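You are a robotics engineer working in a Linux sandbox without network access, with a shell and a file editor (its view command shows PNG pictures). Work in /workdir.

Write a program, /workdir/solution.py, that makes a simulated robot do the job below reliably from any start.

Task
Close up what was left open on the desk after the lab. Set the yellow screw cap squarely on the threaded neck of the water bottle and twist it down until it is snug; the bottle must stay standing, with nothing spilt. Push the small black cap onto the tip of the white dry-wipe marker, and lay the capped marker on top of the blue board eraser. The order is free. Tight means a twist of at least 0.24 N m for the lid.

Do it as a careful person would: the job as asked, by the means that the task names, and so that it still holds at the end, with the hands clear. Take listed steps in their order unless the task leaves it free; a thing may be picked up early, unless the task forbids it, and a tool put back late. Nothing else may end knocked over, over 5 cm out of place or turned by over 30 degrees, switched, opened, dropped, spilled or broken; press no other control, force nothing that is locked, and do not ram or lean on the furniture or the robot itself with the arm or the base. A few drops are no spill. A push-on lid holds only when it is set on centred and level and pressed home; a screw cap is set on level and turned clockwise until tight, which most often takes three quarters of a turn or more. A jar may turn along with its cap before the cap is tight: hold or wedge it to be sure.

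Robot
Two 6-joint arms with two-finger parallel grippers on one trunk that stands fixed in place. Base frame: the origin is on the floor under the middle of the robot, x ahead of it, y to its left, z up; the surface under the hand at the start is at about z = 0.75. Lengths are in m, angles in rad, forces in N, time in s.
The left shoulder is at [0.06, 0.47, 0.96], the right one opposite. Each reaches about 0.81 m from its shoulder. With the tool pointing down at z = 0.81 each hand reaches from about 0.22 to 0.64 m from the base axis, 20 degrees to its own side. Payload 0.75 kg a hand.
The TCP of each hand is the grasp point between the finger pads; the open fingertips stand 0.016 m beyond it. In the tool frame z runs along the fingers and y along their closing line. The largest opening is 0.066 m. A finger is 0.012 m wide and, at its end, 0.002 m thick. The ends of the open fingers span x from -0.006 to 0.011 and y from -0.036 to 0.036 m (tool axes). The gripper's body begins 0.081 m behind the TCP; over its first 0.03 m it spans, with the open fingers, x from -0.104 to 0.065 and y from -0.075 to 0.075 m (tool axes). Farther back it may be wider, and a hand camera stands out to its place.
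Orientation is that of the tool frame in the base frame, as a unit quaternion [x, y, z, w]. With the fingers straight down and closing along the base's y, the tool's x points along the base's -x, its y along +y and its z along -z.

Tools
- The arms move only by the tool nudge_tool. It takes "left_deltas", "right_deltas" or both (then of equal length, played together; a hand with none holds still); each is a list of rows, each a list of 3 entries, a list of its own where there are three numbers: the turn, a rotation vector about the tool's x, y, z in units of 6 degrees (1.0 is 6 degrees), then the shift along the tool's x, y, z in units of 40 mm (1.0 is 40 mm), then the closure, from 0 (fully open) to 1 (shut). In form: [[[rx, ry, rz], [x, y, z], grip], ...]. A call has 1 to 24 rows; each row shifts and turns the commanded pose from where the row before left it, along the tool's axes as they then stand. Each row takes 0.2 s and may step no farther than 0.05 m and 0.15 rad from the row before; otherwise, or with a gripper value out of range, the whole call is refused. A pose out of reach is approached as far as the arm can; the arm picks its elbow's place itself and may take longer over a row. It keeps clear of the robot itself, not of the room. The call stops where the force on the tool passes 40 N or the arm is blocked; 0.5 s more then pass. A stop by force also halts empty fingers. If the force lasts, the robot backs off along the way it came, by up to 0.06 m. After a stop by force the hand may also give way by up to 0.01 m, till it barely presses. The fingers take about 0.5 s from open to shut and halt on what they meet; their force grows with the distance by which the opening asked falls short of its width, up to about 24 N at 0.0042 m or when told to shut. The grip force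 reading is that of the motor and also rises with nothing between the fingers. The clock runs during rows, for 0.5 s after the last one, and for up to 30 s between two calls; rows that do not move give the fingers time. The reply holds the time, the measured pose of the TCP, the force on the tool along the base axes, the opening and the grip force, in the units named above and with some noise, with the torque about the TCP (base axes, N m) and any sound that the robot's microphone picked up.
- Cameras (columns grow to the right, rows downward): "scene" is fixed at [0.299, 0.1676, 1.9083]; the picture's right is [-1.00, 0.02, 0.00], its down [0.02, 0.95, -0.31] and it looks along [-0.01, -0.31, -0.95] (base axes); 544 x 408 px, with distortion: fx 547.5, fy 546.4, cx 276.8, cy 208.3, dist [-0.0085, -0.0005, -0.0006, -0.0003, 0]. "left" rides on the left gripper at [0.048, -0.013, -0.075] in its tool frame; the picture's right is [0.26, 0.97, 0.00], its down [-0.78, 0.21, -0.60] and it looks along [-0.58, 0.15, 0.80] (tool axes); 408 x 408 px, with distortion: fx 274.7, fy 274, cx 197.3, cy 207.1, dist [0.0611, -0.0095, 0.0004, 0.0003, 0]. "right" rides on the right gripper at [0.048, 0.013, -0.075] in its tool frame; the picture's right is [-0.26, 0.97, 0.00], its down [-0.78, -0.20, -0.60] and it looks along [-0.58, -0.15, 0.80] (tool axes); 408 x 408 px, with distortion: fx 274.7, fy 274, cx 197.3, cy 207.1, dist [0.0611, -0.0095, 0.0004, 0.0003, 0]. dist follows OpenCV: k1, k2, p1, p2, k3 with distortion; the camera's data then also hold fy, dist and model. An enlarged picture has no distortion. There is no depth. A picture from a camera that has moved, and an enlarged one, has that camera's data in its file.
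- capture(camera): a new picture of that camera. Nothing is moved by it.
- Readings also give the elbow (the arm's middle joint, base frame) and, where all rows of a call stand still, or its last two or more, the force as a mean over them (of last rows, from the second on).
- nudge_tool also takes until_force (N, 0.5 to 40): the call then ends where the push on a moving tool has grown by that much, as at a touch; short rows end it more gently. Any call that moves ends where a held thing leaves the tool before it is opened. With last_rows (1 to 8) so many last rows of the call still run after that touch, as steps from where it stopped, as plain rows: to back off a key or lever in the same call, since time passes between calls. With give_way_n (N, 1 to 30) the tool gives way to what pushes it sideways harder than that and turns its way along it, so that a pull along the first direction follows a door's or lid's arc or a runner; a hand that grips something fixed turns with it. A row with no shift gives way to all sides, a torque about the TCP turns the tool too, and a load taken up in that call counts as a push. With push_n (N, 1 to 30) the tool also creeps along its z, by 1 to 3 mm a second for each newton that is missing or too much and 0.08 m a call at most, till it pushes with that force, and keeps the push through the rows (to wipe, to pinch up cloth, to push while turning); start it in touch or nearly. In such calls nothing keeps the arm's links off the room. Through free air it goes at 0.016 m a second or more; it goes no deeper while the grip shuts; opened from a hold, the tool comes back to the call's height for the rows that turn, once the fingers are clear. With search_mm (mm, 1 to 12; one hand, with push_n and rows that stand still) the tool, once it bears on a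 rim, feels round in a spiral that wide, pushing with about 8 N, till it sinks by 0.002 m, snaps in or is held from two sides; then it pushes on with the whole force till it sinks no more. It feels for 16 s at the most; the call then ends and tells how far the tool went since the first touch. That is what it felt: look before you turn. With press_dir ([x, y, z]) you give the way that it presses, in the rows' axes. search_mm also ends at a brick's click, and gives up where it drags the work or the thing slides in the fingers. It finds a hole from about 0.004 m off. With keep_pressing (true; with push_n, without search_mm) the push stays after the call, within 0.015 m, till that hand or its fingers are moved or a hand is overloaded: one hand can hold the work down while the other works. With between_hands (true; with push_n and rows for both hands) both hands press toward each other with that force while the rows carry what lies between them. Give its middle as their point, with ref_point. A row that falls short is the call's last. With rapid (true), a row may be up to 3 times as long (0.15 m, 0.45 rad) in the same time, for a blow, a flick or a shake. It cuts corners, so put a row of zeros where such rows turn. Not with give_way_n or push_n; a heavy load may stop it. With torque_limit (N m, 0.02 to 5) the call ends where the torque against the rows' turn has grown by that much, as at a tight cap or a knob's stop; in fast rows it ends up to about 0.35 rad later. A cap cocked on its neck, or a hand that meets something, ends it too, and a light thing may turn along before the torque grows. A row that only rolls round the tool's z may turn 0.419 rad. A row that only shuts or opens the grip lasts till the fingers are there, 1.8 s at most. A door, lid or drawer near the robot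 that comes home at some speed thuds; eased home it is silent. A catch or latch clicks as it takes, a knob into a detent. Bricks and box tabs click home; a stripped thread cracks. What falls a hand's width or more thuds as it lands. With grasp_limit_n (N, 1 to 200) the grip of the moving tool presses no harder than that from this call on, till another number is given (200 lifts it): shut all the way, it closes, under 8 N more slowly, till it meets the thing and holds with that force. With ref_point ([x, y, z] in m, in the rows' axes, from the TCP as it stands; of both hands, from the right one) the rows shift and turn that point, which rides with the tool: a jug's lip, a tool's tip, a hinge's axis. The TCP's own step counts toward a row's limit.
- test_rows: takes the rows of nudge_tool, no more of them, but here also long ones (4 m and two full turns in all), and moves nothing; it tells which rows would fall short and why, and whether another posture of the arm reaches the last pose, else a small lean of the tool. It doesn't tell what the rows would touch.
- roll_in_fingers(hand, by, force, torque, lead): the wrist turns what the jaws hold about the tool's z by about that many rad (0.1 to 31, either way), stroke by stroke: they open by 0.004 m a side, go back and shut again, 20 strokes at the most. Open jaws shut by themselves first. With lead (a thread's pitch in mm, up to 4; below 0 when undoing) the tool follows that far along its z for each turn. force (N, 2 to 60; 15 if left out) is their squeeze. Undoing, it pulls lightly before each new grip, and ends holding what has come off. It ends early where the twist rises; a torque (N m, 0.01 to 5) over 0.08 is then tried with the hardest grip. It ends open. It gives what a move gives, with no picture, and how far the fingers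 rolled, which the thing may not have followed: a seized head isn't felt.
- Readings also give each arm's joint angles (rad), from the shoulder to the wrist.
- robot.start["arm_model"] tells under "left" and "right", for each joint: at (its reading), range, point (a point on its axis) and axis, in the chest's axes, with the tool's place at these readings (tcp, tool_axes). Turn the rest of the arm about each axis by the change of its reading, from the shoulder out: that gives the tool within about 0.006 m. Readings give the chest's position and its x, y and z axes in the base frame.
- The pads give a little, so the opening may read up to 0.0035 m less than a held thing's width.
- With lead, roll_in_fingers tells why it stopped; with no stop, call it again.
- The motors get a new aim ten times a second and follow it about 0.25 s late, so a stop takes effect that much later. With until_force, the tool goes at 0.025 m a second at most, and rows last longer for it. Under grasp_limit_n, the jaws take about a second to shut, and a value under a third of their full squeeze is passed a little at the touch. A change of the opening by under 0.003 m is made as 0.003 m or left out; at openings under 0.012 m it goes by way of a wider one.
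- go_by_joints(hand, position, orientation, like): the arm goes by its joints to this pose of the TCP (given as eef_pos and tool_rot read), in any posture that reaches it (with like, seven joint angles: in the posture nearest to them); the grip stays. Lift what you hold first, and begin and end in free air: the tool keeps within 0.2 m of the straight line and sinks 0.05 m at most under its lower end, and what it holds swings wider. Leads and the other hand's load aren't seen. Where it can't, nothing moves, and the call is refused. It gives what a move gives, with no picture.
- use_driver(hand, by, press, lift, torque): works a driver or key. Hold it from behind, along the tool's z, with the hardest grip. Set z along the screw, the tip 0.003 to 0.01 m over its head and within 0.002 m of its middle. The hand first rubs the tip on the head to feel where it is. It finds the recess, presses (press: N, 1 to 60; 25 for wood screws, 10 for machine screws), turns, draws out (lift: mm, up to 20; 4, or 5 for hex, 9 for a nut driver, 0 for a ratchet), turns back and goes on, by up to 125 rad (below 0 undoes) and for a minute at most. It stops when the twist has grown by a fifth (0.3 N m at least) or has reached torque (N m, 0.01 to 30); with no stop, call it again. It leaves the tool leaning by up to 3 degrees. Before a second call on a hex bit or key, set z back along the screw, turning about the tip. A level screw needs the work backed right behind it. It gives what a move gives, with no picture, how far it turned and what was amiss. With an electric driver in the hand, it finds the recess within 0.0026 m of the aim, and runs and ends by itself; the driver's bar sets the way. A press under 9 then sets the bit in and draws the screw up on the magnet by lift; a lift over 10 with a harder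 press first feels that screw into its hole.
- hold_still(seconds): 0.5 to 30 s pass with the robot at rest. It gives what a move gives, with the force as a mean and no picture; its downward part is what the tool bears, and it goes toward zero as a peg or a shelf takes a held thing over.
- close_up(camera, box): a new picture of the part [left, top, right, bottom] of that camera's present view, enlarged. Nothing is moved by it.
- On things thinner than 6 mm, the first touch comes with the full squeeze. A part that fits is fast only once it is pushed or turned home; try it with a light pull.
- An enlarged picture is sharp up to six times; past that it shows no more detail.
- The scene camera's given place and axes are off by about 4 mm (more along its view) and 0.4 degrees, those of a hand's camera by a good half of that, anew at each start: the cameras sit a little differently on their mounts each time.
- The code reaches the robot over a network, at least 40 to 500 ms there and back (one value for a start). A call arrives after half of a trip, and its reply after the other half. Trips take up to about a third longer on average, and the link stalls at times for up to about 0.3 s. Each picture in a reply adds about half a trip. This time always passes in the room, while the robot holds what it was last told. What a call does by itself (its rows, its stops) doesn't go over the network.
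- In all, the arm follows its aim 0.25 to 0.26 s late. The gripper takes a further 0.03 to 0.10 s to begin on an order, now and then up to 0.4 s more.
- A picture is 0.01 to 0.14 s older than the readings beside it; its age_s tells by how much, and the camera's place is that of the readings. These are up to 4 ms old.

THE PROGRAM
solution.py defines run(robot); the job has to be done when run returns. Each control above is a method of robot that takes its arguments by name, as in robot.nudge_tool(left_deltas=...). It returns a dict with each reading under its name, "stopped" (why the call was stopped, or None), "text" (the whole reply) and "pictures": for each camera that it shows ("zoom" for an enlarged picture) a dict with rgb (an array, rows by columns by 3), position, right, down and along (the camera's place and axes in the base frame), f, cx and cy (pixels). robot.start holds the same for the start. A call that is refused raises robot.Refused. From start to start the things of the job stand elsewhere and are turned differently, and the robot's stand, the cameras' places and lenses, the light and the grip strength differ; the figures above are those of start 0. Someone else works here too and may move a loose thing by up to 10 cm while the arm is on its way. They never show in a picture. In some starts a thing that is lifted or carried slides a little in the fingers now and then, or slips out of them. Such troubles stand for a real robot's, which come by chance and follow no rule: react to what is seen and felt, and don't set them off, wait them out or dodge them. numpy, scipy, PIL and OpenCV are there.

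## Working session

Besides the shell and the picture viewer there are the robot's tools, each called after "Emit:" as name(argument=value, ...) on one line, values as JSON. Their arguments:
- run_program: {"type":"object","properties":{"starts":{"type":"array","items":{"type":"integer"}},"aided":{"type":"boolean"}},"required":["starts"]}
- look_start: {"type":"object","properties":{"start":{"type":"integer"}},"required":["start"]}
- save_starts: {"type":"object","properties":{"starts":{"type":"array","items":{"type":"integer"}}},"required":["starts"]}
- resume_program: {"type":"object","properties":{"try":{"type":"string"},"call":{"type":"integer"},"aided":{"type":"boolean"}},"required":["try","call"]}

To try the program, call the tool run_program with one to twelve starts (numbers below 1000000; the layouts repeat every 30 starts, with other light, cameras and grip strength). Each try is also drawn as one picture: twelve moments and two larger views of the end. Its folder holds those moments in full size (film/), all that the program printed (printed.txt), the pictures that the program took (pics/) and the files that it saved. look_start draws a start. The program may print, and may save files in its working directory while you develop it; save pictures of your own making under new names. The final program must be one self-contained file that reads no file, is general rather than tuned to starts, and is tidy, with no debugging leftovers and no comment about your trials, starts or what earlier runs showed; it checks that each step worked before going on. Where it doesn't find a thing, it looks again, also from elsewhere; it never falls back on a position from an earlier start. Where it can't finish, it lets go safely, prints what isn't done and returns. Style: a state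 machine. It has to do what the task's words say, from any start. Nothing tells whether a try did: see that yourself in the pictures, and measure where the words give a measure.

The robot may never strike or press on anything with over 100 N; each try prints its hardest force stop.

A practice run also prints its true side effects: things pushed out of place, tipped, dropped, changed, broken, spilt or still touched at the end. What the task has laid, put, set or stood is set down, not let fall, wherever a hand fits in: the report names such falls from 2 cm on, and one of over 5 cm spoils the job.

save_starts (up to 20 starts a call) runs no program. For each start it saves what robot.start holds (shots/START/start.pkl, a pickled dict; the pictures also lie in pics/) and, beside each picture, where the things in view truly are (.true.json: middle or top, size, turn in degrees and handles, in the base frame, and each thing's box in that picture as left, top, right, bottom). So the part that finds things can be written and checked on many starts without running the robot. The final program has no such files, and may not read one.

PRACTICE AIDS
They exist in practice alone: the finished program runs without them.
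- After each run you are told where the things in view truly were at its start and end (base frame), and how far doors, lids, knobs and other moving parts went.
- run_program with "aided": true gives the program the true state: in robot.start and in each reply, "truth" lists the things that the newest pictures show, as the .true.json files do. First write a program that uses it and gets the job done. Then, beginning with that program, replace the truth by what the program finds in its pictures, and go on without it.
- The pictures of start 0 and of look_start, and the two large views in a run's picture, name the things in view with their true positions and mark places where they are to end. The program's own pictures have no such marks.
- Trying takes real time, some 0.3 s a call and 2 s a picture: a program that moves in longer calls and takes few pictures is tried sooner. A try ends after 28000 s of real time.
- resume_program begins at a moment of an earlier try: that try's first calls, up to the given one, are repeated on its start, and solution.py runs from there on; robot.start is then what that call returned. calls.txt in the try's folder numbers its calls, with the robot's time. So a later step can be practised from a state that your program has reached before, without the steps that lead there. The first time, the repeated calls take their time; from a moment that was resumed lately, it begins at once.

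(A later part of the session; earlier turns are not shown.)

View /workdir/dev/o.png

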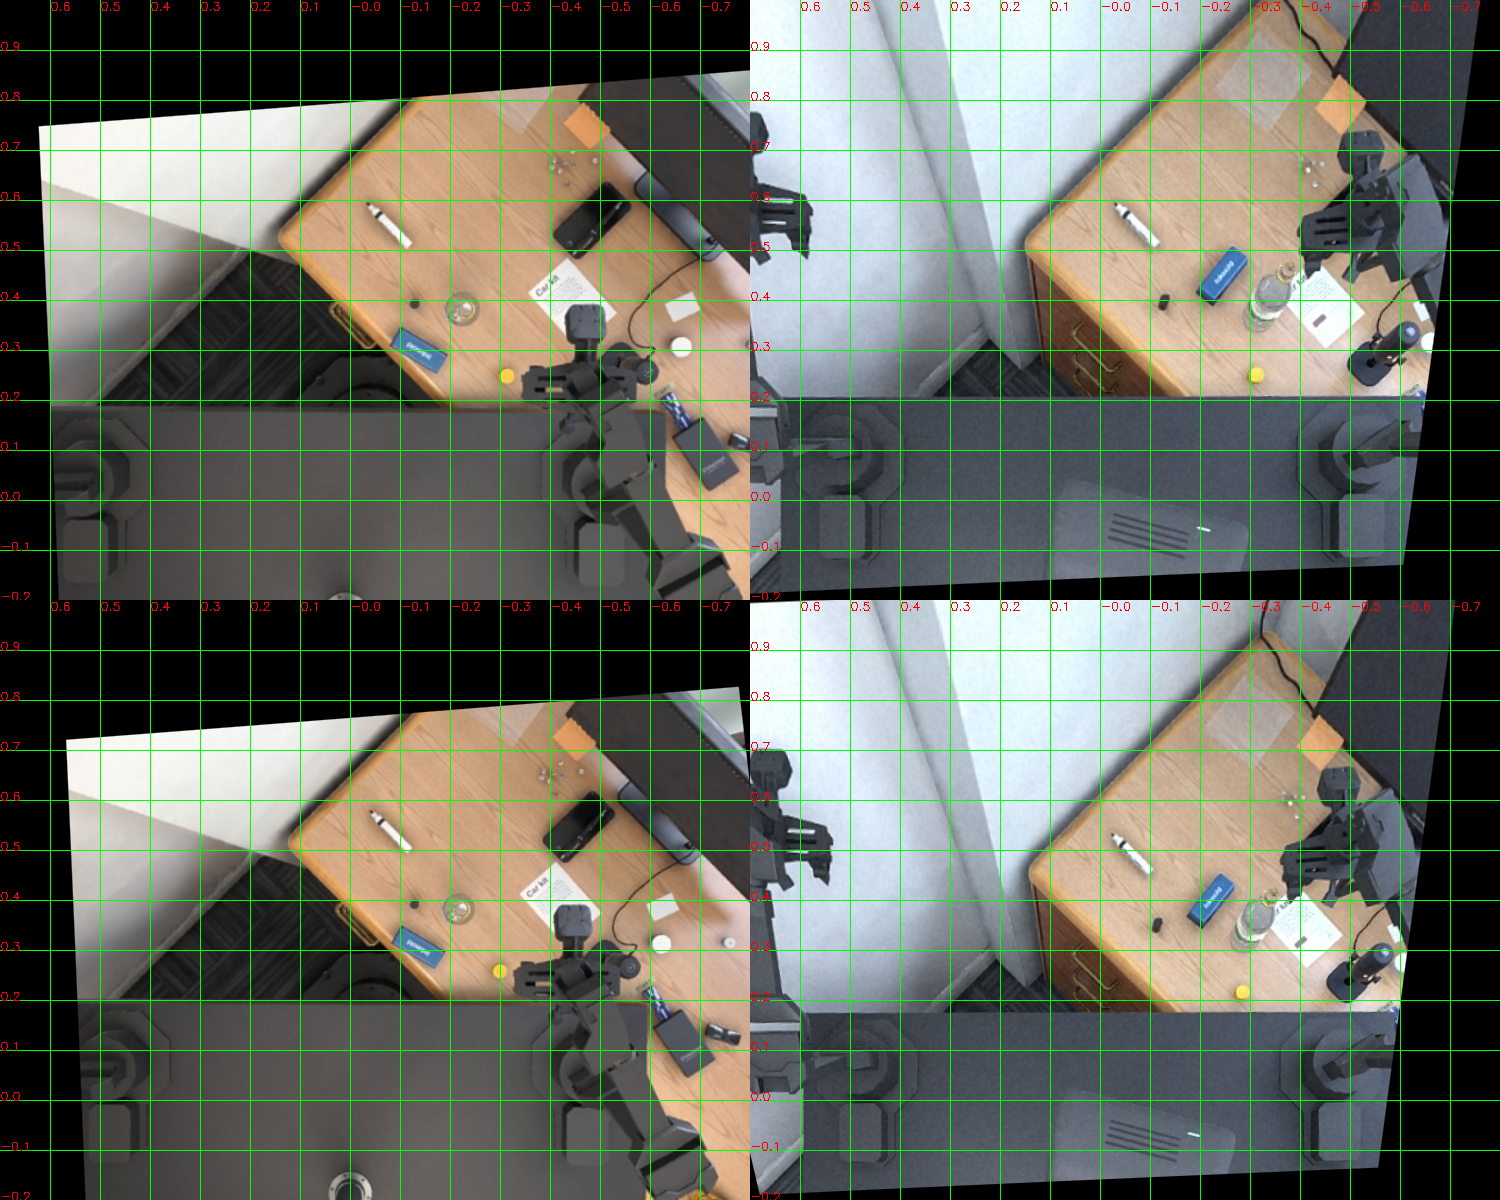

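```bash
cd /workdir; cat > dev/lib.py <<'E'
import numpy as np, pickle, cv2
from scipy.spatial.transform import Rotation as Rot
class Rec:
    """logs all calls"""
    def __init__(s,robot):
        s.r=robot; s.start=robot.start; s.log=[('start',{},robot.start)]; s.Refused=robot.Refused
    def __getattr__(s,n):
        f=getattr(s.r,n)
        def g(**k):
            r=f(**k); s.log.append((n,k,r)); return r
        return g
    def save(s): pickle.dump(s.log,open('log.pkl','wb'))
def proj(c,P):
    d=np.asarray(P)-c['position']; z=d@c['along']; x=d@c['right']/z; y=d@c['down']/z
    k=c.get('dist',np.zeros(5)); r2=x*x+y*y; s=1+k[0]*r2+k[1]*r2*r2
    return np.stack([c['cx']+c['f']*x*s,c['cy']+c.get('fy',c['f'])*y*s],-1)
def rows_to(p0,R0,p1,R1,g,step=0.03,rstep=0.12):
    rv=Rot.from_matrix(R0.T@R1).as_rotvec()
    n=int(max(1,np.ceil(np.linalg.norm(p1-p0)/step),np.ceil(np.linalg.norm(rv)/rstep)))
    rows=[];R=R0.copy()
    for i in range(n):
        rows.append([[float(v) for v in rv/n/np.radians(6)],[float(v) for v in R.T@((p1-p0)/n)/0.04],g])
        R=R@Rot.from_rotvec(rv/n).as_matrix()
    return rows
def down(yaw,tilt=0,roll=0):
    return Rot.from_euler('z',yaw,degrees=True).as_matrix()@Rot.from_euler('y',-tilt,degrees=True).as_matrix()@np.diag([-1.,1,-1])@Rot.from_euler('z',roll,degrees=True).as_matrix()
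class Arm:
    def __init__(s,robot,h):
        s.r=robot;s.h=h;s.p=np.array(robot.start[h+'_eef_pos']);s.R=Rot.from_quat(robot.start[h+'_tool_rot']).as_matrix();s.g=0.0
    def go(s,p=None,R=None,step=0.03,rstep=0.12,quiet=False,**k):
        p=s.p if p is None else np.array(p,float); R=s.R if R is None else R
        rows=rows_to(s.p,s.R,p,R,s.g,step,rstep)
        for i in range(0,len(rows),24):
            r=s.r.nudge_tool(**{s.h+'_deltas':rows[i:i+24]},**k)
            if r['stopped']: print('STOP',r['stopped']); break
        s.p,s.R=p,R
        if not quiet: s.show(r)
        return r
    def show(s,r):
        h=s.h
        print(h,'t',r['time'],'cmd',np.round(s.p,4),'err mm',np.round((np.array(r[h+'_eef_pos'])-s.p)*1000,1),'deg',np.round(Rot.from_matrix(Rot.from_quat(r[h+'_tool_rot']).as_matrix()@s.R.T).as_rotvec(degrees=True),1),'F',r[h+'_force'],'T',r[h+'_wrist_torque'],'w',r[h+'_width'],r[h+'_finger_force'],'q',r[h+'_joint angles'])
        ex=[l for l in r['text'].split('\n') if not l.startswith(('left_','right_','chest','time','left joints','right joints'))]
        if ex: print('   ',ex)
def tiles(robot,zoom=3):
    c=robot.start['pictures']['scene']
    P=np.array([[x,y,0.75] for x,y in((0.17,-0.17),(0.51,0.15),(0.78,-0.12),(0.5,-0.45),(0.17,-0.5))])
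    u=proj(c,P); lo=np.maximum(u.min(0),0); hi=np.minimum(u.max(0),[544,408]); w=np.array([544,408])/zoom
    n=np.ceil((hi-lo)/(w-8)).astype(int)
    for i in range(n[0]):
        for j in range(n[1]):
            a=lo+(hi-lo-w)*np.array([i/max(n[0]-1,1),j/max(n[1]-1,1)]); a=np.clip(a,0,np.array([544,408])-w)
            robot.close_up(camera='scene',box=[int(a[0]),int(a[1]),int(a[0]+w[0]),int(a[1]+w[1])])
E
cat > solution.py <<'E'
import sys; sys.path.insert(0,'/workdir/dev')
from lib import *
def run(robot):
    robot=Rec(robot)
    try: go(robot)
    finally: robot.save()
def go(robot):
    A=Arm(robot,'right'); L=Arm(robot,'left')
    A.go([0.3,-0.6,1.2],down(-30))
    tiles(robot)
    cap=lambda h='right':robot.capture(camera=h)
    A.go([0.3,-0.3,1.1],down(35)); cap()
    A.go([0.33,-0.2,1.05],down(45)); cap()
    A.go([0.383,-0.128,0.95],down(45)); cap()
    A.go([0.383,-0.128,0.85],down(45)); cap()
    robot.close_up(camera='right',box=[0,0,408,408])
    for d in ([0,0,0],[2,0,0],[2,0,0],[2,0,0],[-2,0,0],[-2,0,0],[-2,0,0],[-2,0,0],[0,2,0],[0,2,0],[0,2,0],[0,0,2],[0,0,2],[0,0,2],[0,0,2],[0,0,-2],[0,0,-2],[0,0,-2],[0,0,-2]):
        A.go(A.p+np.array(d)/1000)
    cap()
    A.show(robot.hold_still(seconds=2))
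    for R in (down(90),down(135),down(45),down(0),down(-45),down(45),down(45,25),down(45,50),down(45,20),down(45,-15),down(135,25),down(135,0),down(45)):
        A.go(None,R); cap()
    A.go([0.5,-0.1,0.85],down(45,15)); cap()
    A.go([0.54,-0.073,0.82],down(45,15)); cap()
    A.go([0.4,-0.2,1.08],down(45)); cap()
    A.go([0.3,-0.5,1.15],down(0))
    L.go([0.3,0.25,1.15],down(-40)); L.go([0.33,0.05,1.0],down(-55,30)); cap('left')
    L.go([0.35,-0.06,0.88],down(-60,45)); cap('left')
    L.go([0.37,-0.1,0.82],down(-60,45)); cap('left')
    L.go([0.4,-0.05,0.9],down(-60,70)); cap('left')
    L.go([0.4,-0.05,0.9],down(-60,70,90)); cap('left')
    L.go([0.4,-0.05,0.9],down(-60,70,0)); cap('left')
    L.go([0.4,-0.05,0.9],down(-60,70,-90)); cap('left')
E
```

```text
(no output)
```

Emit:
run_program(starts=[3,8], aided=true)

```text
start 3: the program ran to its end; ended at 91 s after 83 calls; force stops 0; side effects: none; picture: runs/004_start3/film.png
truly, at the start (base frame, m): dry-wipe marker middle [0.541, -0.073, 0.758], turned -45.0 degrees; board eraser middle [0.385, -0.257, 0.764], turned 37.0 degrees; water bottle middle [0.289, -0.38, 0.856], turned -81.0 degrees; microphone mute key middle [0.264, -0.54, 0.925], slid to -0.0 (shut 0.0, open 0.002); microphone head middle [0.264, -0.54, 0.87], turned to -0.0 degrees (shut 0.0, open 35.0); lid middle [0.24, -0.311, 0.756], turned -45.0 degrees; kit leaflet middle [0.386, -0.443, 0.751], its own corners [[0.296, -0.453, 0.75], [0.366, -0.531, 0.751], [0.476, -0.432, 0.75], [0.406, -0.354, 0.75]], 100% lying open; desk microphone middle [0.264, -0.54, 0.8], turned -45.0 degrees; monitor screen middle [0.565, -0.657, 1.033], turned to -0.0 degrees (shut 0.0, open 15.0); phone home key middle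 [0.503, -0.433, 0.761], slid to -0.0 (shut 0.0, open 0.002); microphone cord middle [0.398, -0.617, 0.781]; marker cap middle [0.383, -0.128, 0.767], turned -45.0 degrees; pen middle [0.534, -0.489, 0.765], turned -42.0 degrees; white bottle cap middle [0.301, -0.654, 0.76], turned -45.0 degrees; mobile phone middle [0.55, -0.479, 0.755], turned -45.0 degrees
truly, at the end (base frame, m): dry-wipe marker middle [0.541, -0.073, 0.758], turned -45.0 degrees; board eraser middle [0.385, -0.257, 0.764], turned 37.0 degrees; water bottle middle [0.289, -0.38, 0.856], turned -81.0 degrees; marker cap middle [0.383, -0.128, 0.767], turned -45.0 degrees; microphone mute key middle [0.264, -0.54, 0.925], slid to -0.0 (shut 0.0, open 0.002); top left desk drawer middle [0.503, -0.165, 0.614], slid to 0.0 (shut 0.0, open 0.4); lid middle [0.24, -0.311, 0.756], turned -45.0 degrees; monitor screen middle [0.565, -0.657, 1.033], turned to -0.0 degrees (shut 0.0, open 15.0); microphone head middle [0.264, -0.54, 0.87], turned to -0.0 degrees (shut 0.0, open 35.0); kit leaflet middle [0.386, -0.443, 0.751], its own corners [[0.296, -0.453, 0.75], [0.366, -0.531, 0.751], [0.476, -0.432, 0.75], [0.406, -0.354, 0.75]], 100% lying open; phone home key middle [0.503, -0.433, 0.761], slid to -0.0 (shut 0.0, open 0.002); desk microphone middle [0.264, -0.54, 0.8], turned -45.0 degrees; middle left desk drawer middle [0.503, -0.165, 0.465], slid to 0.0 (shut 0.0, open 0.4); microphone cord middle [0.398, -0.617, 0.781]
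truly, parts that move: microphone mute key slides from 0 (shut) to 2 (open) mm: -0 at the start, -0 to -0 on the way, -0 at the end; microphone head turns from 0 (shut) to 35 (open) degrees: -0 at the start, -0 to -0 on the way, -0 at the end; monitor screen turns from 0 (shut) to 15 (open) degrees: -0 at the start, -0 to -0 on the way, -0 at the end; phone home key slides from 0 (shut) to 2 (open) mm: -0 at the start, -0 to -0 on the way, -0 at the end; top left desk drawer slides from 0 (shut) to 400 (open) mm: 0 at the start, 0 to 0 on the way, 0 at the end; middle left desk drawer slides from 0 (shut) to 400 (open) mm: 0 at the start, 0 to 0 on the way, 0 at the end
.9, -4.6] T [-0.34, 0.26, 0.09] w 0.0659 0.1 q [0.822, 0.705, 0.0, 1.281, 0.002, 1.382, 0.024]
right t 62.9 cmd [ 0.5  -0.1   0.85] err mm [ -4.   -2.1 -18.9] deg [-8.5  8.3 -0.1] F [-20.7, -16.4, 2.6] T [-0.23, 0.34, -0.03] w 0.0659 0.0 q [0.7, 0.88, 0.0, 0.944, 0.002, 1.265, -0.084]
right t 64.1 cmd [ 0.54  -0.073  0.82 ] err mm [ -7.1  -5.  -27.9] deg [-8.2  7.9 -0.1] F [-24.9, -19.3, 1.6] T [0.19, -0.22, -0.1] w 0.0659 0.1 q [0.691, 1.22, 0.0, 0.401, 0.002, 1.457, -0.093]
right t 67.1 cmd [ 0.4  -0.2   1.08] err mm [ 36.3  37.  -26. ] deg [-8.5  8.9  0.1] F [-4.9, -2.7, -9.7] T [0.31, -0.26, 0.01] w 0.0659 0.1 q [0.691, 0.766, 0.0, 0.414, -0.021, 2.178, -0.106]
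    ['right hand out of reach, approached as far as the arm can: row 11 (row 11: joint 5 at its end (1 is at the shoulder); short by 0.01 m and 0.017 rad)']
right t 70.0 cmd [ 0.3  -0.5   1.15] err mm [53.6 47.7 35.1] deg [-7.   8.3  0.6] F [8.8, 2.0, 1.0] T [0.13, -0.46, 0.09] w 0.0659 0.0 q [0.129, -0.031, 0.0, 1.194, -0.12, 2.138, 0.061]
left t 72.2 cmd [0.3  0.25 1.15] err mm [-1.4  2.1 -2.1] deg [ 0.4 -0.2  0.4] F [-10.8, 9.0, -13.0] T [-0.19, -0.35, 0.04] w 0.0659 0.2 q [0.744, -0.077, 0.0, 1.365, -0.007, 1.859, 0.051]
left t 74.7 cmd [0.33 0.05 1.  ] err mm [0.5 1.3 0.9] deg [ 0.4 -0.4  0.2] F [2.4, -2.4, 6.4] T [0.19, 0.27, 0.1] w 0.0659 0.2 q [1.012, 0.164, 0.0, 1.649, -0.049, 0.808, 0.075]
left t 76.6 cmd [ 0.35 -0.06  0.88] err mm [ 0.9  6.3 -7.8] deg [1.4 0.4 0.1] F [-6.6, 16.1, 2.5] T [0.29, 0.27, 0.09] w 0.0659 0.1 q [1.072, 0.564, 0.0, 1.59, -0.089, 0.229, 0.099]
left t 78.0 cmd [ 0.37 -0.1   0.82] err mm [ 1.2  7.8 -7.2] deg [1.5 0.3 0.1] F [-8.7, 17.4, 4.8] T [0.31, 0.19, 0.07] w 0.0659 0.1 q [1.073, 0.801, 0.0, 1.367, -0.12, 0.216, 0.133]
left t 79.7 cmd [ 0.4  -0.05  0.9 ] err mm [ -0.9   2.2 -24.6] deg [ 2.3  1.1 -0.2] F [8.6, -14.4, -7.5] T [0.34, 0.26, 0.11] w 0.0659 0.0 q [0.967, 0.632, 0.0, 1.735, -0.19, -0.408, 0.14]
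left t 83.2 cmd [ 0.4  -0.05  0.9 ] err mm [  0.2   3.4 -23.5] deg [2.1 1.1 0.2] F [7.3, -9.9, -8.9] T [0.17, 0.02, -0.01] w 0.0659 0.0 q [0.965, 0.63, 0.0, 1.74, -0.178, -0.414, -1.44]
left t 86.8 cmd [ 0.4  -0.05  0.9 ] err mm [ -0.1   3.4 -23. ] deg [ 2.4  0.4 -0.1] F [7.1, -9.9, -7.4] T [0.47, 0.09, -0.1] w 0.0659 0.1 q [0.965, 0.628, 0.0, 1.74, -0.183, -0.412, 0.122]
left t 90.4 cmd [ 0.4  -0.05  0.9 ] err mm [ -0.5   3.4 -22.6] deg [ 2.5  0.5 -0.2] F [6.5, -8.7, -6.9] T [0.2, -0.03, -0.06] w 0.0659 0.1 q [0.965, 0.627, 0.0, 1.74, -0.187, -0.41, 1.698]

start 8: the program ran to its end; ended at 101 s after 83 calls; force stops 1, the hardest at 40 N; side effects: none; picture: runs/004_start8/film.png
truly, at the start (base frame, m): dry-wipe marker middle [0.541, -0.073, 0.758], turned -45.0 degrees; board eraser middle [0.457, -0.197, 0.764], turned -58.0 degrees; water bottle middle [0.301, -0.366, 0.856], turned 139.0 degrees; microphone mute key middle [0.264, -0.54, 0.925], slid to -0.0 (shut 0.0, open 0.002); microphone head middle [0.264, -0.54, 0.87], turned to -0.0 degrees (shut 0.0, open 35.0); monitor screen middle [0.565, -0.657, 1.033], turned to -0.0 degrees (shut 0.0, open 15.0); kit leaflet middle [0.386, -0.443, 0.751], its own corners [[0.296, -0.453, 0.75], [0.366, -0.531, 0.751], [0.476, -0.432, 0.75], [0.406, -0.354, 0.75]], 100% lying open; microphone cord middle [0.398, -0.617, 0.781]; phone home key middle [0.503, -0.433, 0.761], slid to -0.0 (shut 0.0, open 0.002); desk microphone middle [0.264, -0.54, 0.8], turned -45.0 degrees; pen middle [0.534, -0.489, 0.765], turned -42.0 degrees; mobile phone middle [0.55, -0.479, 0.755], turned -45.0 degrees; lid middle [0.24, -0.311, 0.756], turned -45.0 degrees; white bottle cap middle [0.301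, -0.654, 0.76], turned -45.0 degrees; paper scrap middle [0.38, -0.663, 0.751], its own corners [[0.349, -0.644, 0.751], [0.374, -0.698, 0.751], [0.41, -0.681, 0.751], [0.385, -0.627, 0.75]], 100% lying open; sticky note middle [0.728, -0.459, 0.866], turned -45.0 degrees
truly, at the end (base frame, m): dry-wipe marker middle [0.541, -0.073, 0.758], turned -45.0 degrees; board eraser middle [0.457, -0.197, 0.764], turned -58.0 degrees; water bottle middle [0.301, -0.366, 0.856], turned 139.0 degrees; marker cap middle [0.383, -0.128, 0.767], turned -45.0 degrees; microphone mute key middle [0.264, -0.54, 0.925], slid to -0.0 (shut 0.0, open 0.002); top left desk drawer middle [0.503, -0.165, 0.614], slid to 0.0 (shut 0.0, open 0.4); lid middle [0.24, -0.311, 0.756], turned -45.0 degrees; monitor screen middle [0.565, -0.657, 1.033], turned to -0.0 degrees (shut 0.0, open 15.0); microphone head middle [0.264, -0.54, 0.87], turned to -0.0 degrees (shut 0.0, open 35.0); phone home key middle [0.503, -0.433, 0.761], slid to -0.0 (shut 0.0, open 0.002); kit leaflet middle [0.386, -0.443, 0.751], its own corners [[0.296, -0.453, 0.75], [0.366, -0.531, 0.751], [0.476, -0.432, 0.75], [0.406, -0.354, 0.75]], 100% lying open; middle left desk drawer middle [0.503, -0.165, 0.465], slid to 0.0 (shut 0.0, open 0.4); desk microphone middle [0.264, -0.54, 0.8], turned -45.0 degrees; microphone cord middle [0.398, -0.617, 0.781]
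truly, parts that move: microphone mute key slides from 0 (shut) to 2 (open) mm: -0 at the start, -0 to -0 on the way, -0 at the end; microphone head turns from 0 (shut) to 35 (open) degrees: -0 at the start, -0 to -0 on the way, -0 at the end; monitor screen turns from 0 (shut) to 15 (open) degrees: -0 at the start, -0 to -0 on the way, -0 at the end; phone home key slides from 0 (shut) to 2 (open) mm: -0 at the start, -0 to -0 on the way, -0 at the end; top left desk drawer slides from 0 (shut) to 400 (open) mm: 0 at the start, 0 to 0 on the way, 0 at the end; middle left desk drawer slides from 0 (shut) to 400 (open) mm: 0 at the start, 0 to 0 on the way, 0 at the end
p); the commanded pose is now the measured one']
right t 74.9 cmd [ 0.4  -0.2   1.08] err mm [36.6 37.4 -5.2] deg [-6.6  5.6  0.2] F [-13.2, -10.6, -16.2] T [2.11, -2.5, 0.14] w 0.066 0.1 q [0.696, 0.731, 0.0, 0.396, -0.035, 2.164, -0.11]
    ['right hand out of reach, approached as far as the arm can: row 11 (row 11: joint 5 at its end (1 is at the shoulder); short by 0.01 m and 0.017 rad)', 'stops so far: 1, the hardest at 40 N']
right t 78.1 cmd [ 0.3  -0.5   1.15] err mm [47.3 44.6 42.4] deg [-6.5  7.5  0.3] F [-0.6, -0.1, -9.4] T [0.09, -0.38, 0.0] w 0.066 0.1 q [0.119, -0.054, 0.0, 1.19, -0.117, 2.147, 0.056]
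    ['stops so far: 1, the hardest at 40 N']
left t 80.5 cmd [0.3  0.25 1.15] err mm [ 0.7  2.9 -1. ] deg [ 0.4 -0.4  0.6] F [-8.7, 8.3, -11.5] T [-0.19, -0.36, 0.08] w 0.066 0.1 q [0.738, -0.077, 0.0, 1.361, -0.009, 1.859, 0.049]
    ['stops so far: 1, the hardest at 40 N']
left t 83.0 cmd [0.33 0.05 1.  ] err mm [2.2 2.8 1.5] deg [0.6 0.1 0.4] F [1.0, -0.8, 6.5] T [0.26, 0.27, 0.03] w 0.066 0.1 q [1.004, 0.168, 0.0, 1.641, -0.038, 0.82, 0.07]
    ['stops so far: 1, the hardest at 40 N']
left t 85.3 cmd [ 0.35 -0.06  0.88] err mm [ 1.3  6.7 -6.9] deg [1.5 0.4 0.2] F [-7.3, 12.6, 2.8] T [0.36, 0.14, 0.02] w 0.066 0.1 q [1.07, 0.562, 0.0, 1.587, -0.099, 0.234, 0.11]
    ['stops so far: 1, the hardest at 40 N']
left t 86.9 cmd [ 0.37 -0.1   0.82] err mm [ 2.5  7.1 -5.8] deg [1.3 0.2 0. ] F [-7.6, 16.3, 3.9] T [0.04, 0.03, -0.03] w 0.066 0.1 q [1.072, 0.801, 0.0, 1.363, -0.105, 0.216, 0.113]
    ['stops so far: 1, the hardest at 40 N']
left t 88.7 cmd [ 0.4  -0.05  0.9 ] err mm [ -1.4   1.8 -24.3] deg [2.9 1.2 0. ] F [7.7, -13.9, -7.5] T [0.33, 0.24, 0.11] w 0.066 0.0 q [0.97, 0.63, 0.0, 1.733, -0.18, -0.393, 0.127]
    ['stops so far: 1, the hardest at 40 N']
left t 92.7 cmd [ 0.4  -0.05  0.9 ] err mm [ -0.4   2.7 -21.7] deg [ 1.9  1.1 -0. ] F [3.8, -4.4, -4.6] T [0.38, 0.19, 0.02] w 0.066 0.0 q [0.965, 0.627, 0.0, 1.738, -0.187, -0.412, -1.431]
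    ['stops so far: 1, the hardest at 40 N']
left t 96.5 cmd [ 0.4  -0.05  0.9 ] err mm [  0.4   3.  -20.8] deg [ 2.3  0.3 -0.1] F [5.7, -6.8, -5.2] T [0.13, -0.02, -0.07] w 0.066 0.0 q [0.965, 0.625, 0.0, 1.738, -0.176, -0.412, 0.115]
    ['stops so far: 1, the hardest at 40 N']
left t 100.4 cmd [ 0.4  -0.05  0.9 ] err mm [  0.2   3.1 -20. ] deg [2.1 0.7 0.1] F [0.8, -4.5, -4.0] T [0.0, 0.02, 0.06] w 0.066 0.0 q [0.967, 0.625, 0.0, 1.738, -0.178, -0.41, 1.695]
    ['stops so far: 1, the hardest at 40 N']
```

```bash
cd /workdir; cut -c1-230 runs/004_start3/printed.txt | head -42; grep -n -B1 -A2 STOP runs/004_start8/printed.txt | cut -c1-400
```

```text
right t 2.4 cmd [ 0.3 -0.6  1.2] err mm [-0.7  0.7 -3. ] deg [ 0.8 -0.1  0.1] F [-10.0, 6.2, -16.2] T [-0.26, -0.3, -0.1] w 0.0659 0.1 q [-0.504, -0.185, 0.0, 1.306, 0.014, 2.028, 0.023]
right t 5.8 cmd [ 0.3 -0.3  1.1] err mm [-1.  -3.3 -1.2] deg [-0.2  0.2 -0.6] F [-8.5, -6.4, -5.3] T [-0.25, 0.29, -0.05] w 0.0659 0.2 q [0.609, -0.215, 0.0, 1.677, 0.0, 1.684, 0.007]
right t 7.4 cmd [ 0.33 -0.2   1.05] err mm [-0.5 -3.7 -0.1] deg [-0.5  0.5 -0.3] F [-10.9, -11.3, -7.3] T [-0.25, 0.34, -0.03] w 0.0659 0.2 q [0.78, 0.073, 0.0, 1.515, 0.0, 1.566, -0.002]
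right t 9.2 cmd [ 0.383 -0.128  0.95 ] err mm [-2.3 -3.3 -1. ] deg [-0.6  0.5  0.2] F [-12.6, -14.8, -3.7] T [-0.24, 0.33, 0.01] w 0.0659 0.1 q [0.812, 0.415, 0.0, 1.361, 0.0, 1.379, 0.024]
right t 10.7 cmd [ 0.383 -0.128  0.85 ] err mm [2.5 1.1 6.1] deg [ 0.2 -0.2  0.2] F [3.8, 4.2, 7.0] T [-0.26, 0.33, -0.06] w 0.0659 0.0 q [0.812, 0.531, 0.0, 1.499, 0.0, 1.11, 0.024]
right t 11.8 cmd [ 0.383 -0.128  0.85 ] err mm [1.9 0.6 4.1] deg [ 0.  -0.1  0.2] F [2.7, 3.9, 5.5] T [-0.3, 0.32, -0.06] w 0.0659 0.0 q [0.812, 0.532, 0.0, 1.503, 0.0, 1.105, 0.024]
right t 12.6 cmd [ 0.385 -0.128  0.85 ] err mm [-0.3  0.5  3.5] deg [0. 0. 0.] F [-3.4, -2.6, 3.9] T [-0.09, 0.19, -0.06] w 0.0659 0.1 q [0.812, 0.534, 0.0, 1.503, 0.0, 1.105, 0.024]
right t 13.4 cmd [ 0.387 -0.128  0.85 ] err mm [-1.8 -0.5  1.5] deg [-0.2  0.2  0. ] F [-11.1, -11.1, 0.9] T [0.2, -0.12, -0.04] w 0.0659 0.1 q [0.81, 0.539, 0.0, 1.503, 0.0, 1.105, 0.023]
right t 14.3 cmd [ 0.389 -0.128  0.85 ] err mm [-2.3 -0.8  0.2] deg [-0.2  0.2  0. ] F [-14.8, -13.6, 0.6] T [0.33, -0.21, -0.05] w 0.0659 0.2 q [0.808, 0.543, 0.0, 1.497, 0.0, 1.107, 0.019]
right t 15.1 cmd [ 0.387 -0.128  0.85 ] err mm [-0.2 -0.7  0.3] deg [-0.2  0.2  0. ] F [-9.0, -8.7, 1.6] T [0.19, -0.08, -0.03] w 0.0659 0.1 q [0.806, 0.545, 0.0, 1.497, 0.0, 1.107, 0.019]
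right t 15.9 cmd [ 0.385 -0.128  0.85 ] err mm [ 1.4 -0.3  0.2] deg [-0.2  0.2  0. ] F [1.2, 0.4, 2.6] T [-0.07, 0.14, 0.01] w 0.0659 0.1 q [0.808, 0.545, 0.0, 1.496, 0.0, 1.107, 0.021]
right t 16.7 cmd [ 0.383 -0.128  0.85 ] err mm [2.6 0.3 0. ] deg [-0.2  0.2  0. ] F [7.3, 6.7, 3.4] T [-0.25, 0.34, 0.01] w 0.0659 0.0 q [0.81, 0.545, 0.0, 1.497, 0.0, 1.107, 0.023]
right t 17.5 cmd [ 0.381 -0.128  0.85 ] err mm [ 2.5 -0.2 -2.3] deg [-0.4  0.3  0. ] F [8.6, 8.0, 3.6] T [-0.24, 0.32, -0.03] w 0.0659 0.1 q [0.813, 0.545, 0.0, 1.506, 0.0, 1.101, 0.026]
right t 18.3 cmd [ 0.381 -0.126  0.85 ] err mm [ 1.  -1.4 -2.8] deg [-0.4  0.4  0. ] F [0.2, -1.0, 1.5] T [-0.05, 0.17, 0.04] w 0.0659 0.1 q [0.817, 0.545, 0.0, 1.508, 0.0, 1.1, 0.03]
right t 19.1 cmd [ 0.381 -0.124  0.85 ] err mm [ 0.3 -2.7 -2.4] deg [-0.5  0.4  0. ] F [-10.7, -13.8, -2.6] T [0.35, -0.25, 0.01] w 0.0659 0.0 q [0.819, 0.545, 0.0, 1.506, 0.0, 1.101, 0.031]
right t 19.9 cmd [ 0.381 -0.122  0.85 ] err mm [ 1.  -3.4 -1.3] deg [-0.2  0.3  0. ] F [-12.8, -14.8, -0.4] T [0.32, -0.24, -0.04] w 0.0659 0.0 q [0.82, 0.545, 0.0, 1.503, 0.0, 1.103, 0.033]
right t 20.8 cmd [ 0.381 -0.122  0.852] err mm [-0.4 -2.9 -3.2] deg [-0.5  0.3  0. ] F [-11.3, -13.0, -0.2] T [0.35, -0.22, 0.01] w 0.0659 0.0 q [0.822, 0.545, 0.0, 1.501, 0.0, 1.107, 0.037]
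right t 21.6 cmd [ 0.381 -0.122  0.854] err mm [-0.9 -3.3 -4.9] deg [-0.7  0.6  0. ] F [-10.2, -12.4, -3.0] T [0.35, -0.25, 0.0] w 0.0659 0.1 q [0.822, 0.545, 0.0, 1.499, 0.0, 1.114, 0.037]
right t 22.4 cmd [ 0.381 -0.122  0.856] err mm [-1.  -3.7 -6.7] deg [-0.8  0.7  0. ] F [-6.2, -8.2, -3.0] T [0.32, -0.28, -0.01] w 0.0659 0.1 q [0.822, 0.545, 0.0, 1.499, 0.0, 1.115, 0.037]
right t 23.2 cmd [ 0.381 -0.122  0.858] err mm [-1.2 -3.7 -8. ] deg [-0.9  0.7  0. ] F [-9.7, -10.8, -4.2] T [0.35, -0.23, 0.01] w 0.0659 0.0 q [0.822, 0.545, 0.0, 1.496, 0.0, 1.122, 0.037]
right t 24.0 cmd [ 0.381 -0.122  0.856] err mm [-0.9 -3.4 -5.6] deg [-0.8  0.8  0. ] F [-9.6, -11.7, -1.9] T [0.01, 0.06, -0.01] w 0.0659 0.1 q [0.822, 0.545, 0.0, 1.494, 0.0, 1.122, 0.037]
right t 24.8 cmd [ 0.381 -0.122  0.854] err mm [-1.  -3.  -3.4] deg [-0.8  0.7  0. ] F [-5.4, -5.4, 0.4] T [-0.29, 0.3, 0.01] w 0.0659 0.0 q [0.822, 0.545, 0.0, 1.494, 0.0, 1.121, 0.037]
right t 25.6 cmd [ 0.381 -0.122  0.852] err mm [-0.2 -2.6 -1.4] deg [-0.7  0.5  0. ] F [-5.9, -8.1, 2.5] T [-0.26, 0.32, 0.03] w 0.0659 0.0 q [0.822, 0.545, 0.0, 1.494, 0.0, 1.117, 0.037]
right t 26.4 cmd [ 0.381 -0.122  0.85 ] err mm [ 0.5 -1.5  0.5] deg [-0.5  0.3  0.1] F [-3.9, -6.0, 2.8] T [-0.26, 0.3, 0.0] w 0.0659 0.0 q [0.822, 0.545, 0.0, 1.492, 0.0, 1.112, 0.037]
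right t 29.2 cmd [ 0.381 -0.122  0.85 ] err mm [ 0.6 -1.2  0.2] deg [-0.3  0.2  0.1] F [-2.8, -2.8, 3.7] T [-0.25, 0.28, 0.0] w 0.0659 0.1 q [0.824, 0.546, 0.0, 1.492, -0.002, 1.112, 0.037]
right t 31.2 cmd [ 0.381 -0.122  0.85 ] err mm [ 1.3 -0.3 -0.1] deg [-0.2 -0.3 -0.3] F [-0.3, -0.4, 1.5] T [0.31, -0.21, -0.06] w 0.0659 0.0 q [0.826, 0.546, 0.0, 1.494, -0.007, 1.101, -0.735]
right t 33.4 cmd [ 0.381 -0.122  0.85 ] err mm [ 0.3  0.4 -0.6] deg [-0.1 -0.1 -0. ] F [-3.9, -3.9, 1.0] T [0.22, -0.26, 0.0] w 0.0659 0.1 q [0.827, 0.546, 0.0, 1.494, -0.003, 1.101, -1.529]
right t 37.0 cmd [ 0.381 -0.122  0.85 ] err mm [ 0.2  0.2 -1.1] deg [-0.2 -0.1  0.3] F [1.1, 1.7, 2.7] T [-0.34, 0.21, 0.08] w 0.0659 0.1 q [0.827, 0.548, 0.0, 1.496, -0.003, 1.101, 0.037]
right t 39.1 cmd [ 0.381 -0.122  0.85 ] err mm [ 0.9 -0.4 -1.4] deg [-0.3 -0.2  0.5] F [-0.9, -1.0, 1.5] T [-0.01, 0.06, -0.02] w 0.0659 0.0 q [0.827, 0.548, 0.0, 1.496, -0.005, 1.1, 0.82]
right t 41.3 cmd [ 0.381 -0.122  0.85 ] err mm [-0.1 -0.1 -1.6] deg [-0.3 -0.   0.6] F [-0.2, 1.5, 2.7] T [-0.27, 0.11, 0.06] w 0.0659 0.0 q [0.827, 0.548, 0.0, 1.497, -0.002, 1.1, 1.602]
right t 44.9 cmd [ 0.381 -0.122  0.85 ] err mm [ 0.1 -1.2 -2. ] deg [-0.6 -0.  -0.3] F [-6.7, -8.0, -0.3] T [0.26, -0.12, -0.04] w 0.0659 0.0 q [0.827, 0.548, 0.0, 1.496, -0.007, 1.105, 0.049]
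right t 46.4 cmd [ 0.381 -0.122  0.85 ] err mm [  0.1  -2.8 -14.1] deg [-1.8  1.4 -0.1] F [12.3, 11.9, -5.2] T [-0.18, 0.21, -0.09] w 0.0659 0.0 q [0.831, 0.382, 0.0, 1.899, -0.054, 0.466, 0.091]
right t 47.8 cmd [ 0.381 -0.122  0.85 ] err mm [  1.3  -2.5 -13. ] deg [-9.1  8.7 -0.2] F [10.4, 12.2, -7.6] T [-0.38, 0.14, -0.18] w 0.0659 0.1 q [0.836, 0.337, 0.0, 2.094, -0.56, 0.07, 0.597]
    ["right hand out of reach, approached as far as the arm can: row 3 (row 3: the arm can't take that pose from this posture; short by 0.0 m and 0.087 rad)"]
right t 49.9 cmd [ 0.381 -0.122  0.85 ] err mm [-1.8 -1.4 -0.2] deg [-7.9  7.5  0.4] F [-11.9, -12.9, 0.5] T [0.19, -0.23, 0.0] w 0.0659 0.1 q [0.831, 0.45, 0.0, 1.672, -0.012, 0.86, 0.044]
right t 52.0 cmd [ 0.381 -0.122  0.85 ] err mm [-0.1 -1.6  0.1] deg [-7.9  7.5  0.2] F [-20.9, -21.8, -1.0] T [0.32, -0.25, -0.02] w 0.0659 0.0 q [0.82, 0.88, 0.0, 0.948, 0.01, 1.768, 0.031]
right t 55.8 cmd [ 0.381 -0.122  0.85 ] err mm [-0.7 -1.  -9.2] deg [-8.7  8.  -0.1] F [3.0, 4.0, -3.6] T [0.09, -0.4, -0.14] w 0.0659 0.1 q [0.66, 0.714, 0.0, 1.299, 0.403, 1.4, -1.773]
right t 57.6 cmd [ 0.381 -0.122  0.85 ] err mm [ -1.9  -5.4 -17.7] deg [-9.6  9.2 -0.1] F [6.9, 6.5, -6.7] T [-0.16, 0.21, -0.05] w 0.0659 0.1 q [0.82, 0.709, 0.0, 1.283, 0.002, 1.384, -1.536]
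right t 61.1 cmd [ 0.381 -0.122  0.85 ] err mm [ -1.4  -3.6 -15.4] deg [-9.3  9.   0.6] F [10.2, 10.9, -4.6] T [-0.34, 0.26, 0.09] w 0.0659 0.1 q [0.822, 0.705, 0.0, 1.281, 0.002, 1.382, 0.024]
right t 62.9 cmd [ 0.5  -0.1   0.85] err mm [ -4.   -2.1 -18.9] deg [-8.5  8.3 -0.1] F [-20.7, -16.4, 2.6] T [-0.23, 0.34, -0.03] w 0.0659 0.0 q [0.7, 0.88, 0.0, 0.944, 0.002, 1.265, -0.084]
right t 64.1 cmd [ 0.54  -0.073  0.82 ] err mm [ -7.1  -5.  -27.9] deg [-8.2  7.9 -0.1] F [-24.9, -19.3, 1.6] T [0.19, -0.22, -0.1] w 0.0659 0.1 q [0.691, 1.22, 0.0, 0.401, 0.002, 1.457, -0.093]
right t 67.1 cmd [ 0.4  -0.2   1.08] err mm [ 36.3  37.  -26. ] deg [-8.5  8.9  0.1] F [-4.9, -2.7, -9.7] T [0.31, -0.26, 0.01] w 0.0659 0.1 q [0.691, 0.766, 0.0, 0.414, -0.021, 2.178, -0.106]
40-right t 69.8 cmd [ 0.5  -0.1   0.85] err mm [ -3.3  -4.1 -20.2] deg [-8.8  8.   0.1] F [-20.1, -15.8, 1.2] T [-0.03, -0.08, -0.02] w 0.066 0.0 q [0.7, 0.878, 0.0, 0.951, -0.005, 1.258, -0.089]
41:STOP stopped in row 2 (right hand): the force on the tool passed its limit at 40 N (the readings are from after the stop); the commanded pose is now the measured one
42-right t 71.7 cmd [ 0.54  -0.073  0.82 ] err mm [ -4.9  -6.8 -21.6] deg [-8.3  7.3  0.2] F [-19.0, -15.4, -0.6] T [0.29, -0.23, -0.03] w 0.066 0.0 q [0.689, 1.201, 0.0, 0.422, -0.005, 1.449, -0.101]
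43-    ['stops so far: 1, the hardest at 40 N', 'stopped in row 2 (right hand): the force on the tool passed its limit at 40 N (the readings are from after the stop); the commanded pose is now the measured one']
```

View /workdir/runs/004_start3/film.png

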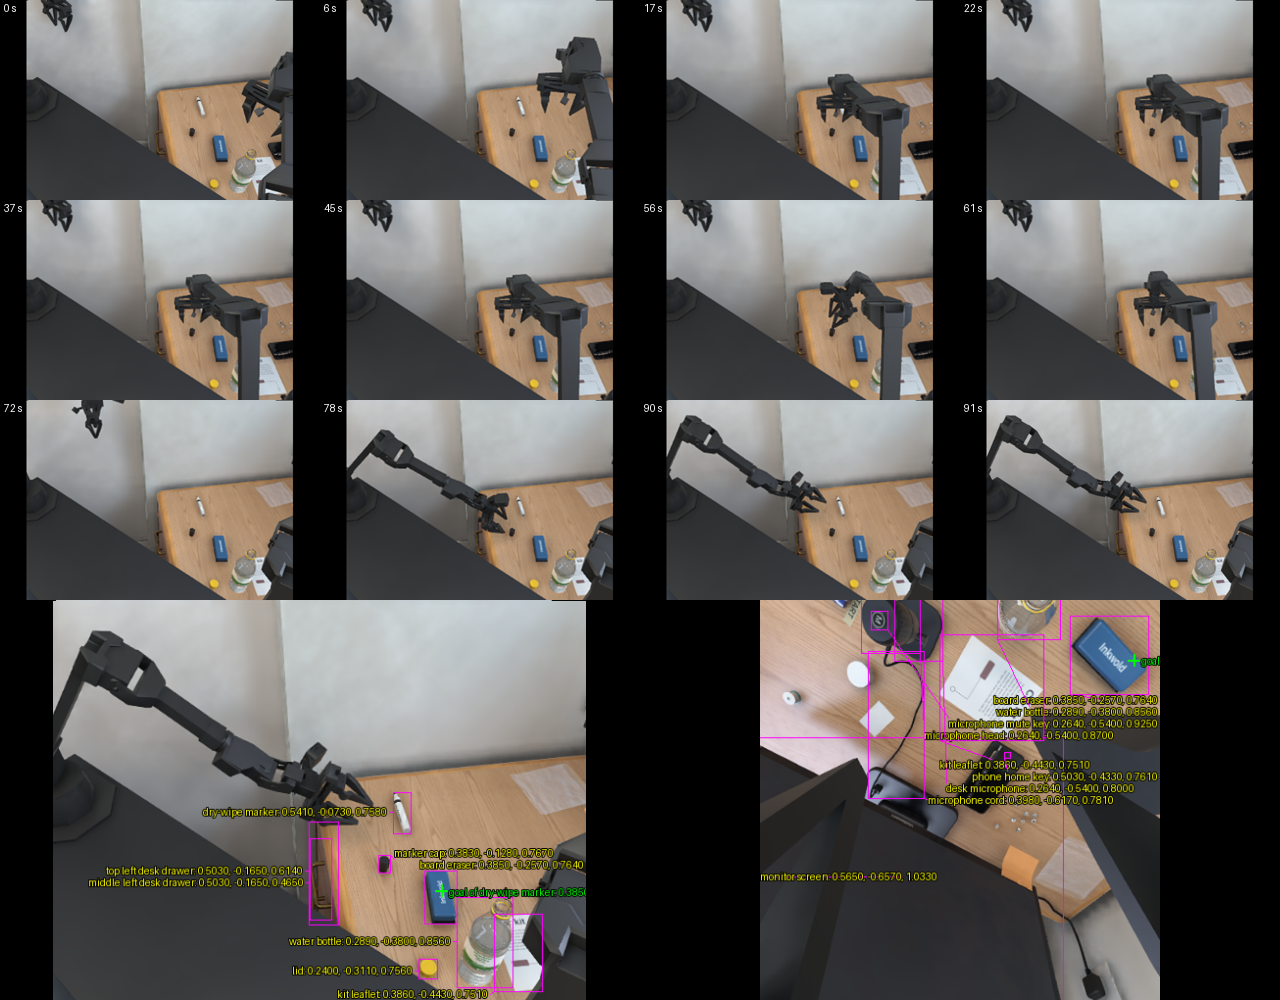

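```bash
cd /workdir; cat > dev/reg0.py <<'E'
import sys,time; sys.path.insert(0,'/workdir/dev')
from lib import *
from PIL import Image
log=pickle.load(open(sys.argv[1]+'/log.pkl','rb'))
X0,X1,Y0,Y1,RES=0.1,0.85,-0.6,0.2,0.0006
def grid(res):
    X,Y=np.meshgrid(np.arange(X0,X1,res),np.arange(Y0,Y1,res))
    return np.stack([X,Y,np.full_like(X,0.75)],-1)
def ortho(c,G):
    uv=proj(c,G).astype(np.float32); ok=((G-c['position'])@c['along']>0.02)
    h,w=c['rgb'].shape[:2]
    ok&=(uv[...,0]>1)&(uv[...,0]<w-2)&(uv[...,1]>1)&(uv[...,1]<h-2)
    return cv2.remap(c['rgb'],uv[...,0],uv[...,1],cv2.INTER_CUBIC)*ok[...,None],ok
G=grid(RES); M=np.zeros(G.shape,np.uint8)
for n,k,r in log:
    if n=='close_up' and k['camera']=='scene':
        im,ok=ortho(r['pictures']['zoom'],G); M[ok]=im[ok]
caps=[list(r['pictures'].values())[0] for n,k,r in log if n=='capture']
Image.fromarray(np.hstack([M,ortho(caps[2],G)[0]])[::-1]).resize((1875,1000)).save('dev/o.png')
E
python3 dev/reg0.py runs/004_start8
```

```text
(no output)
```

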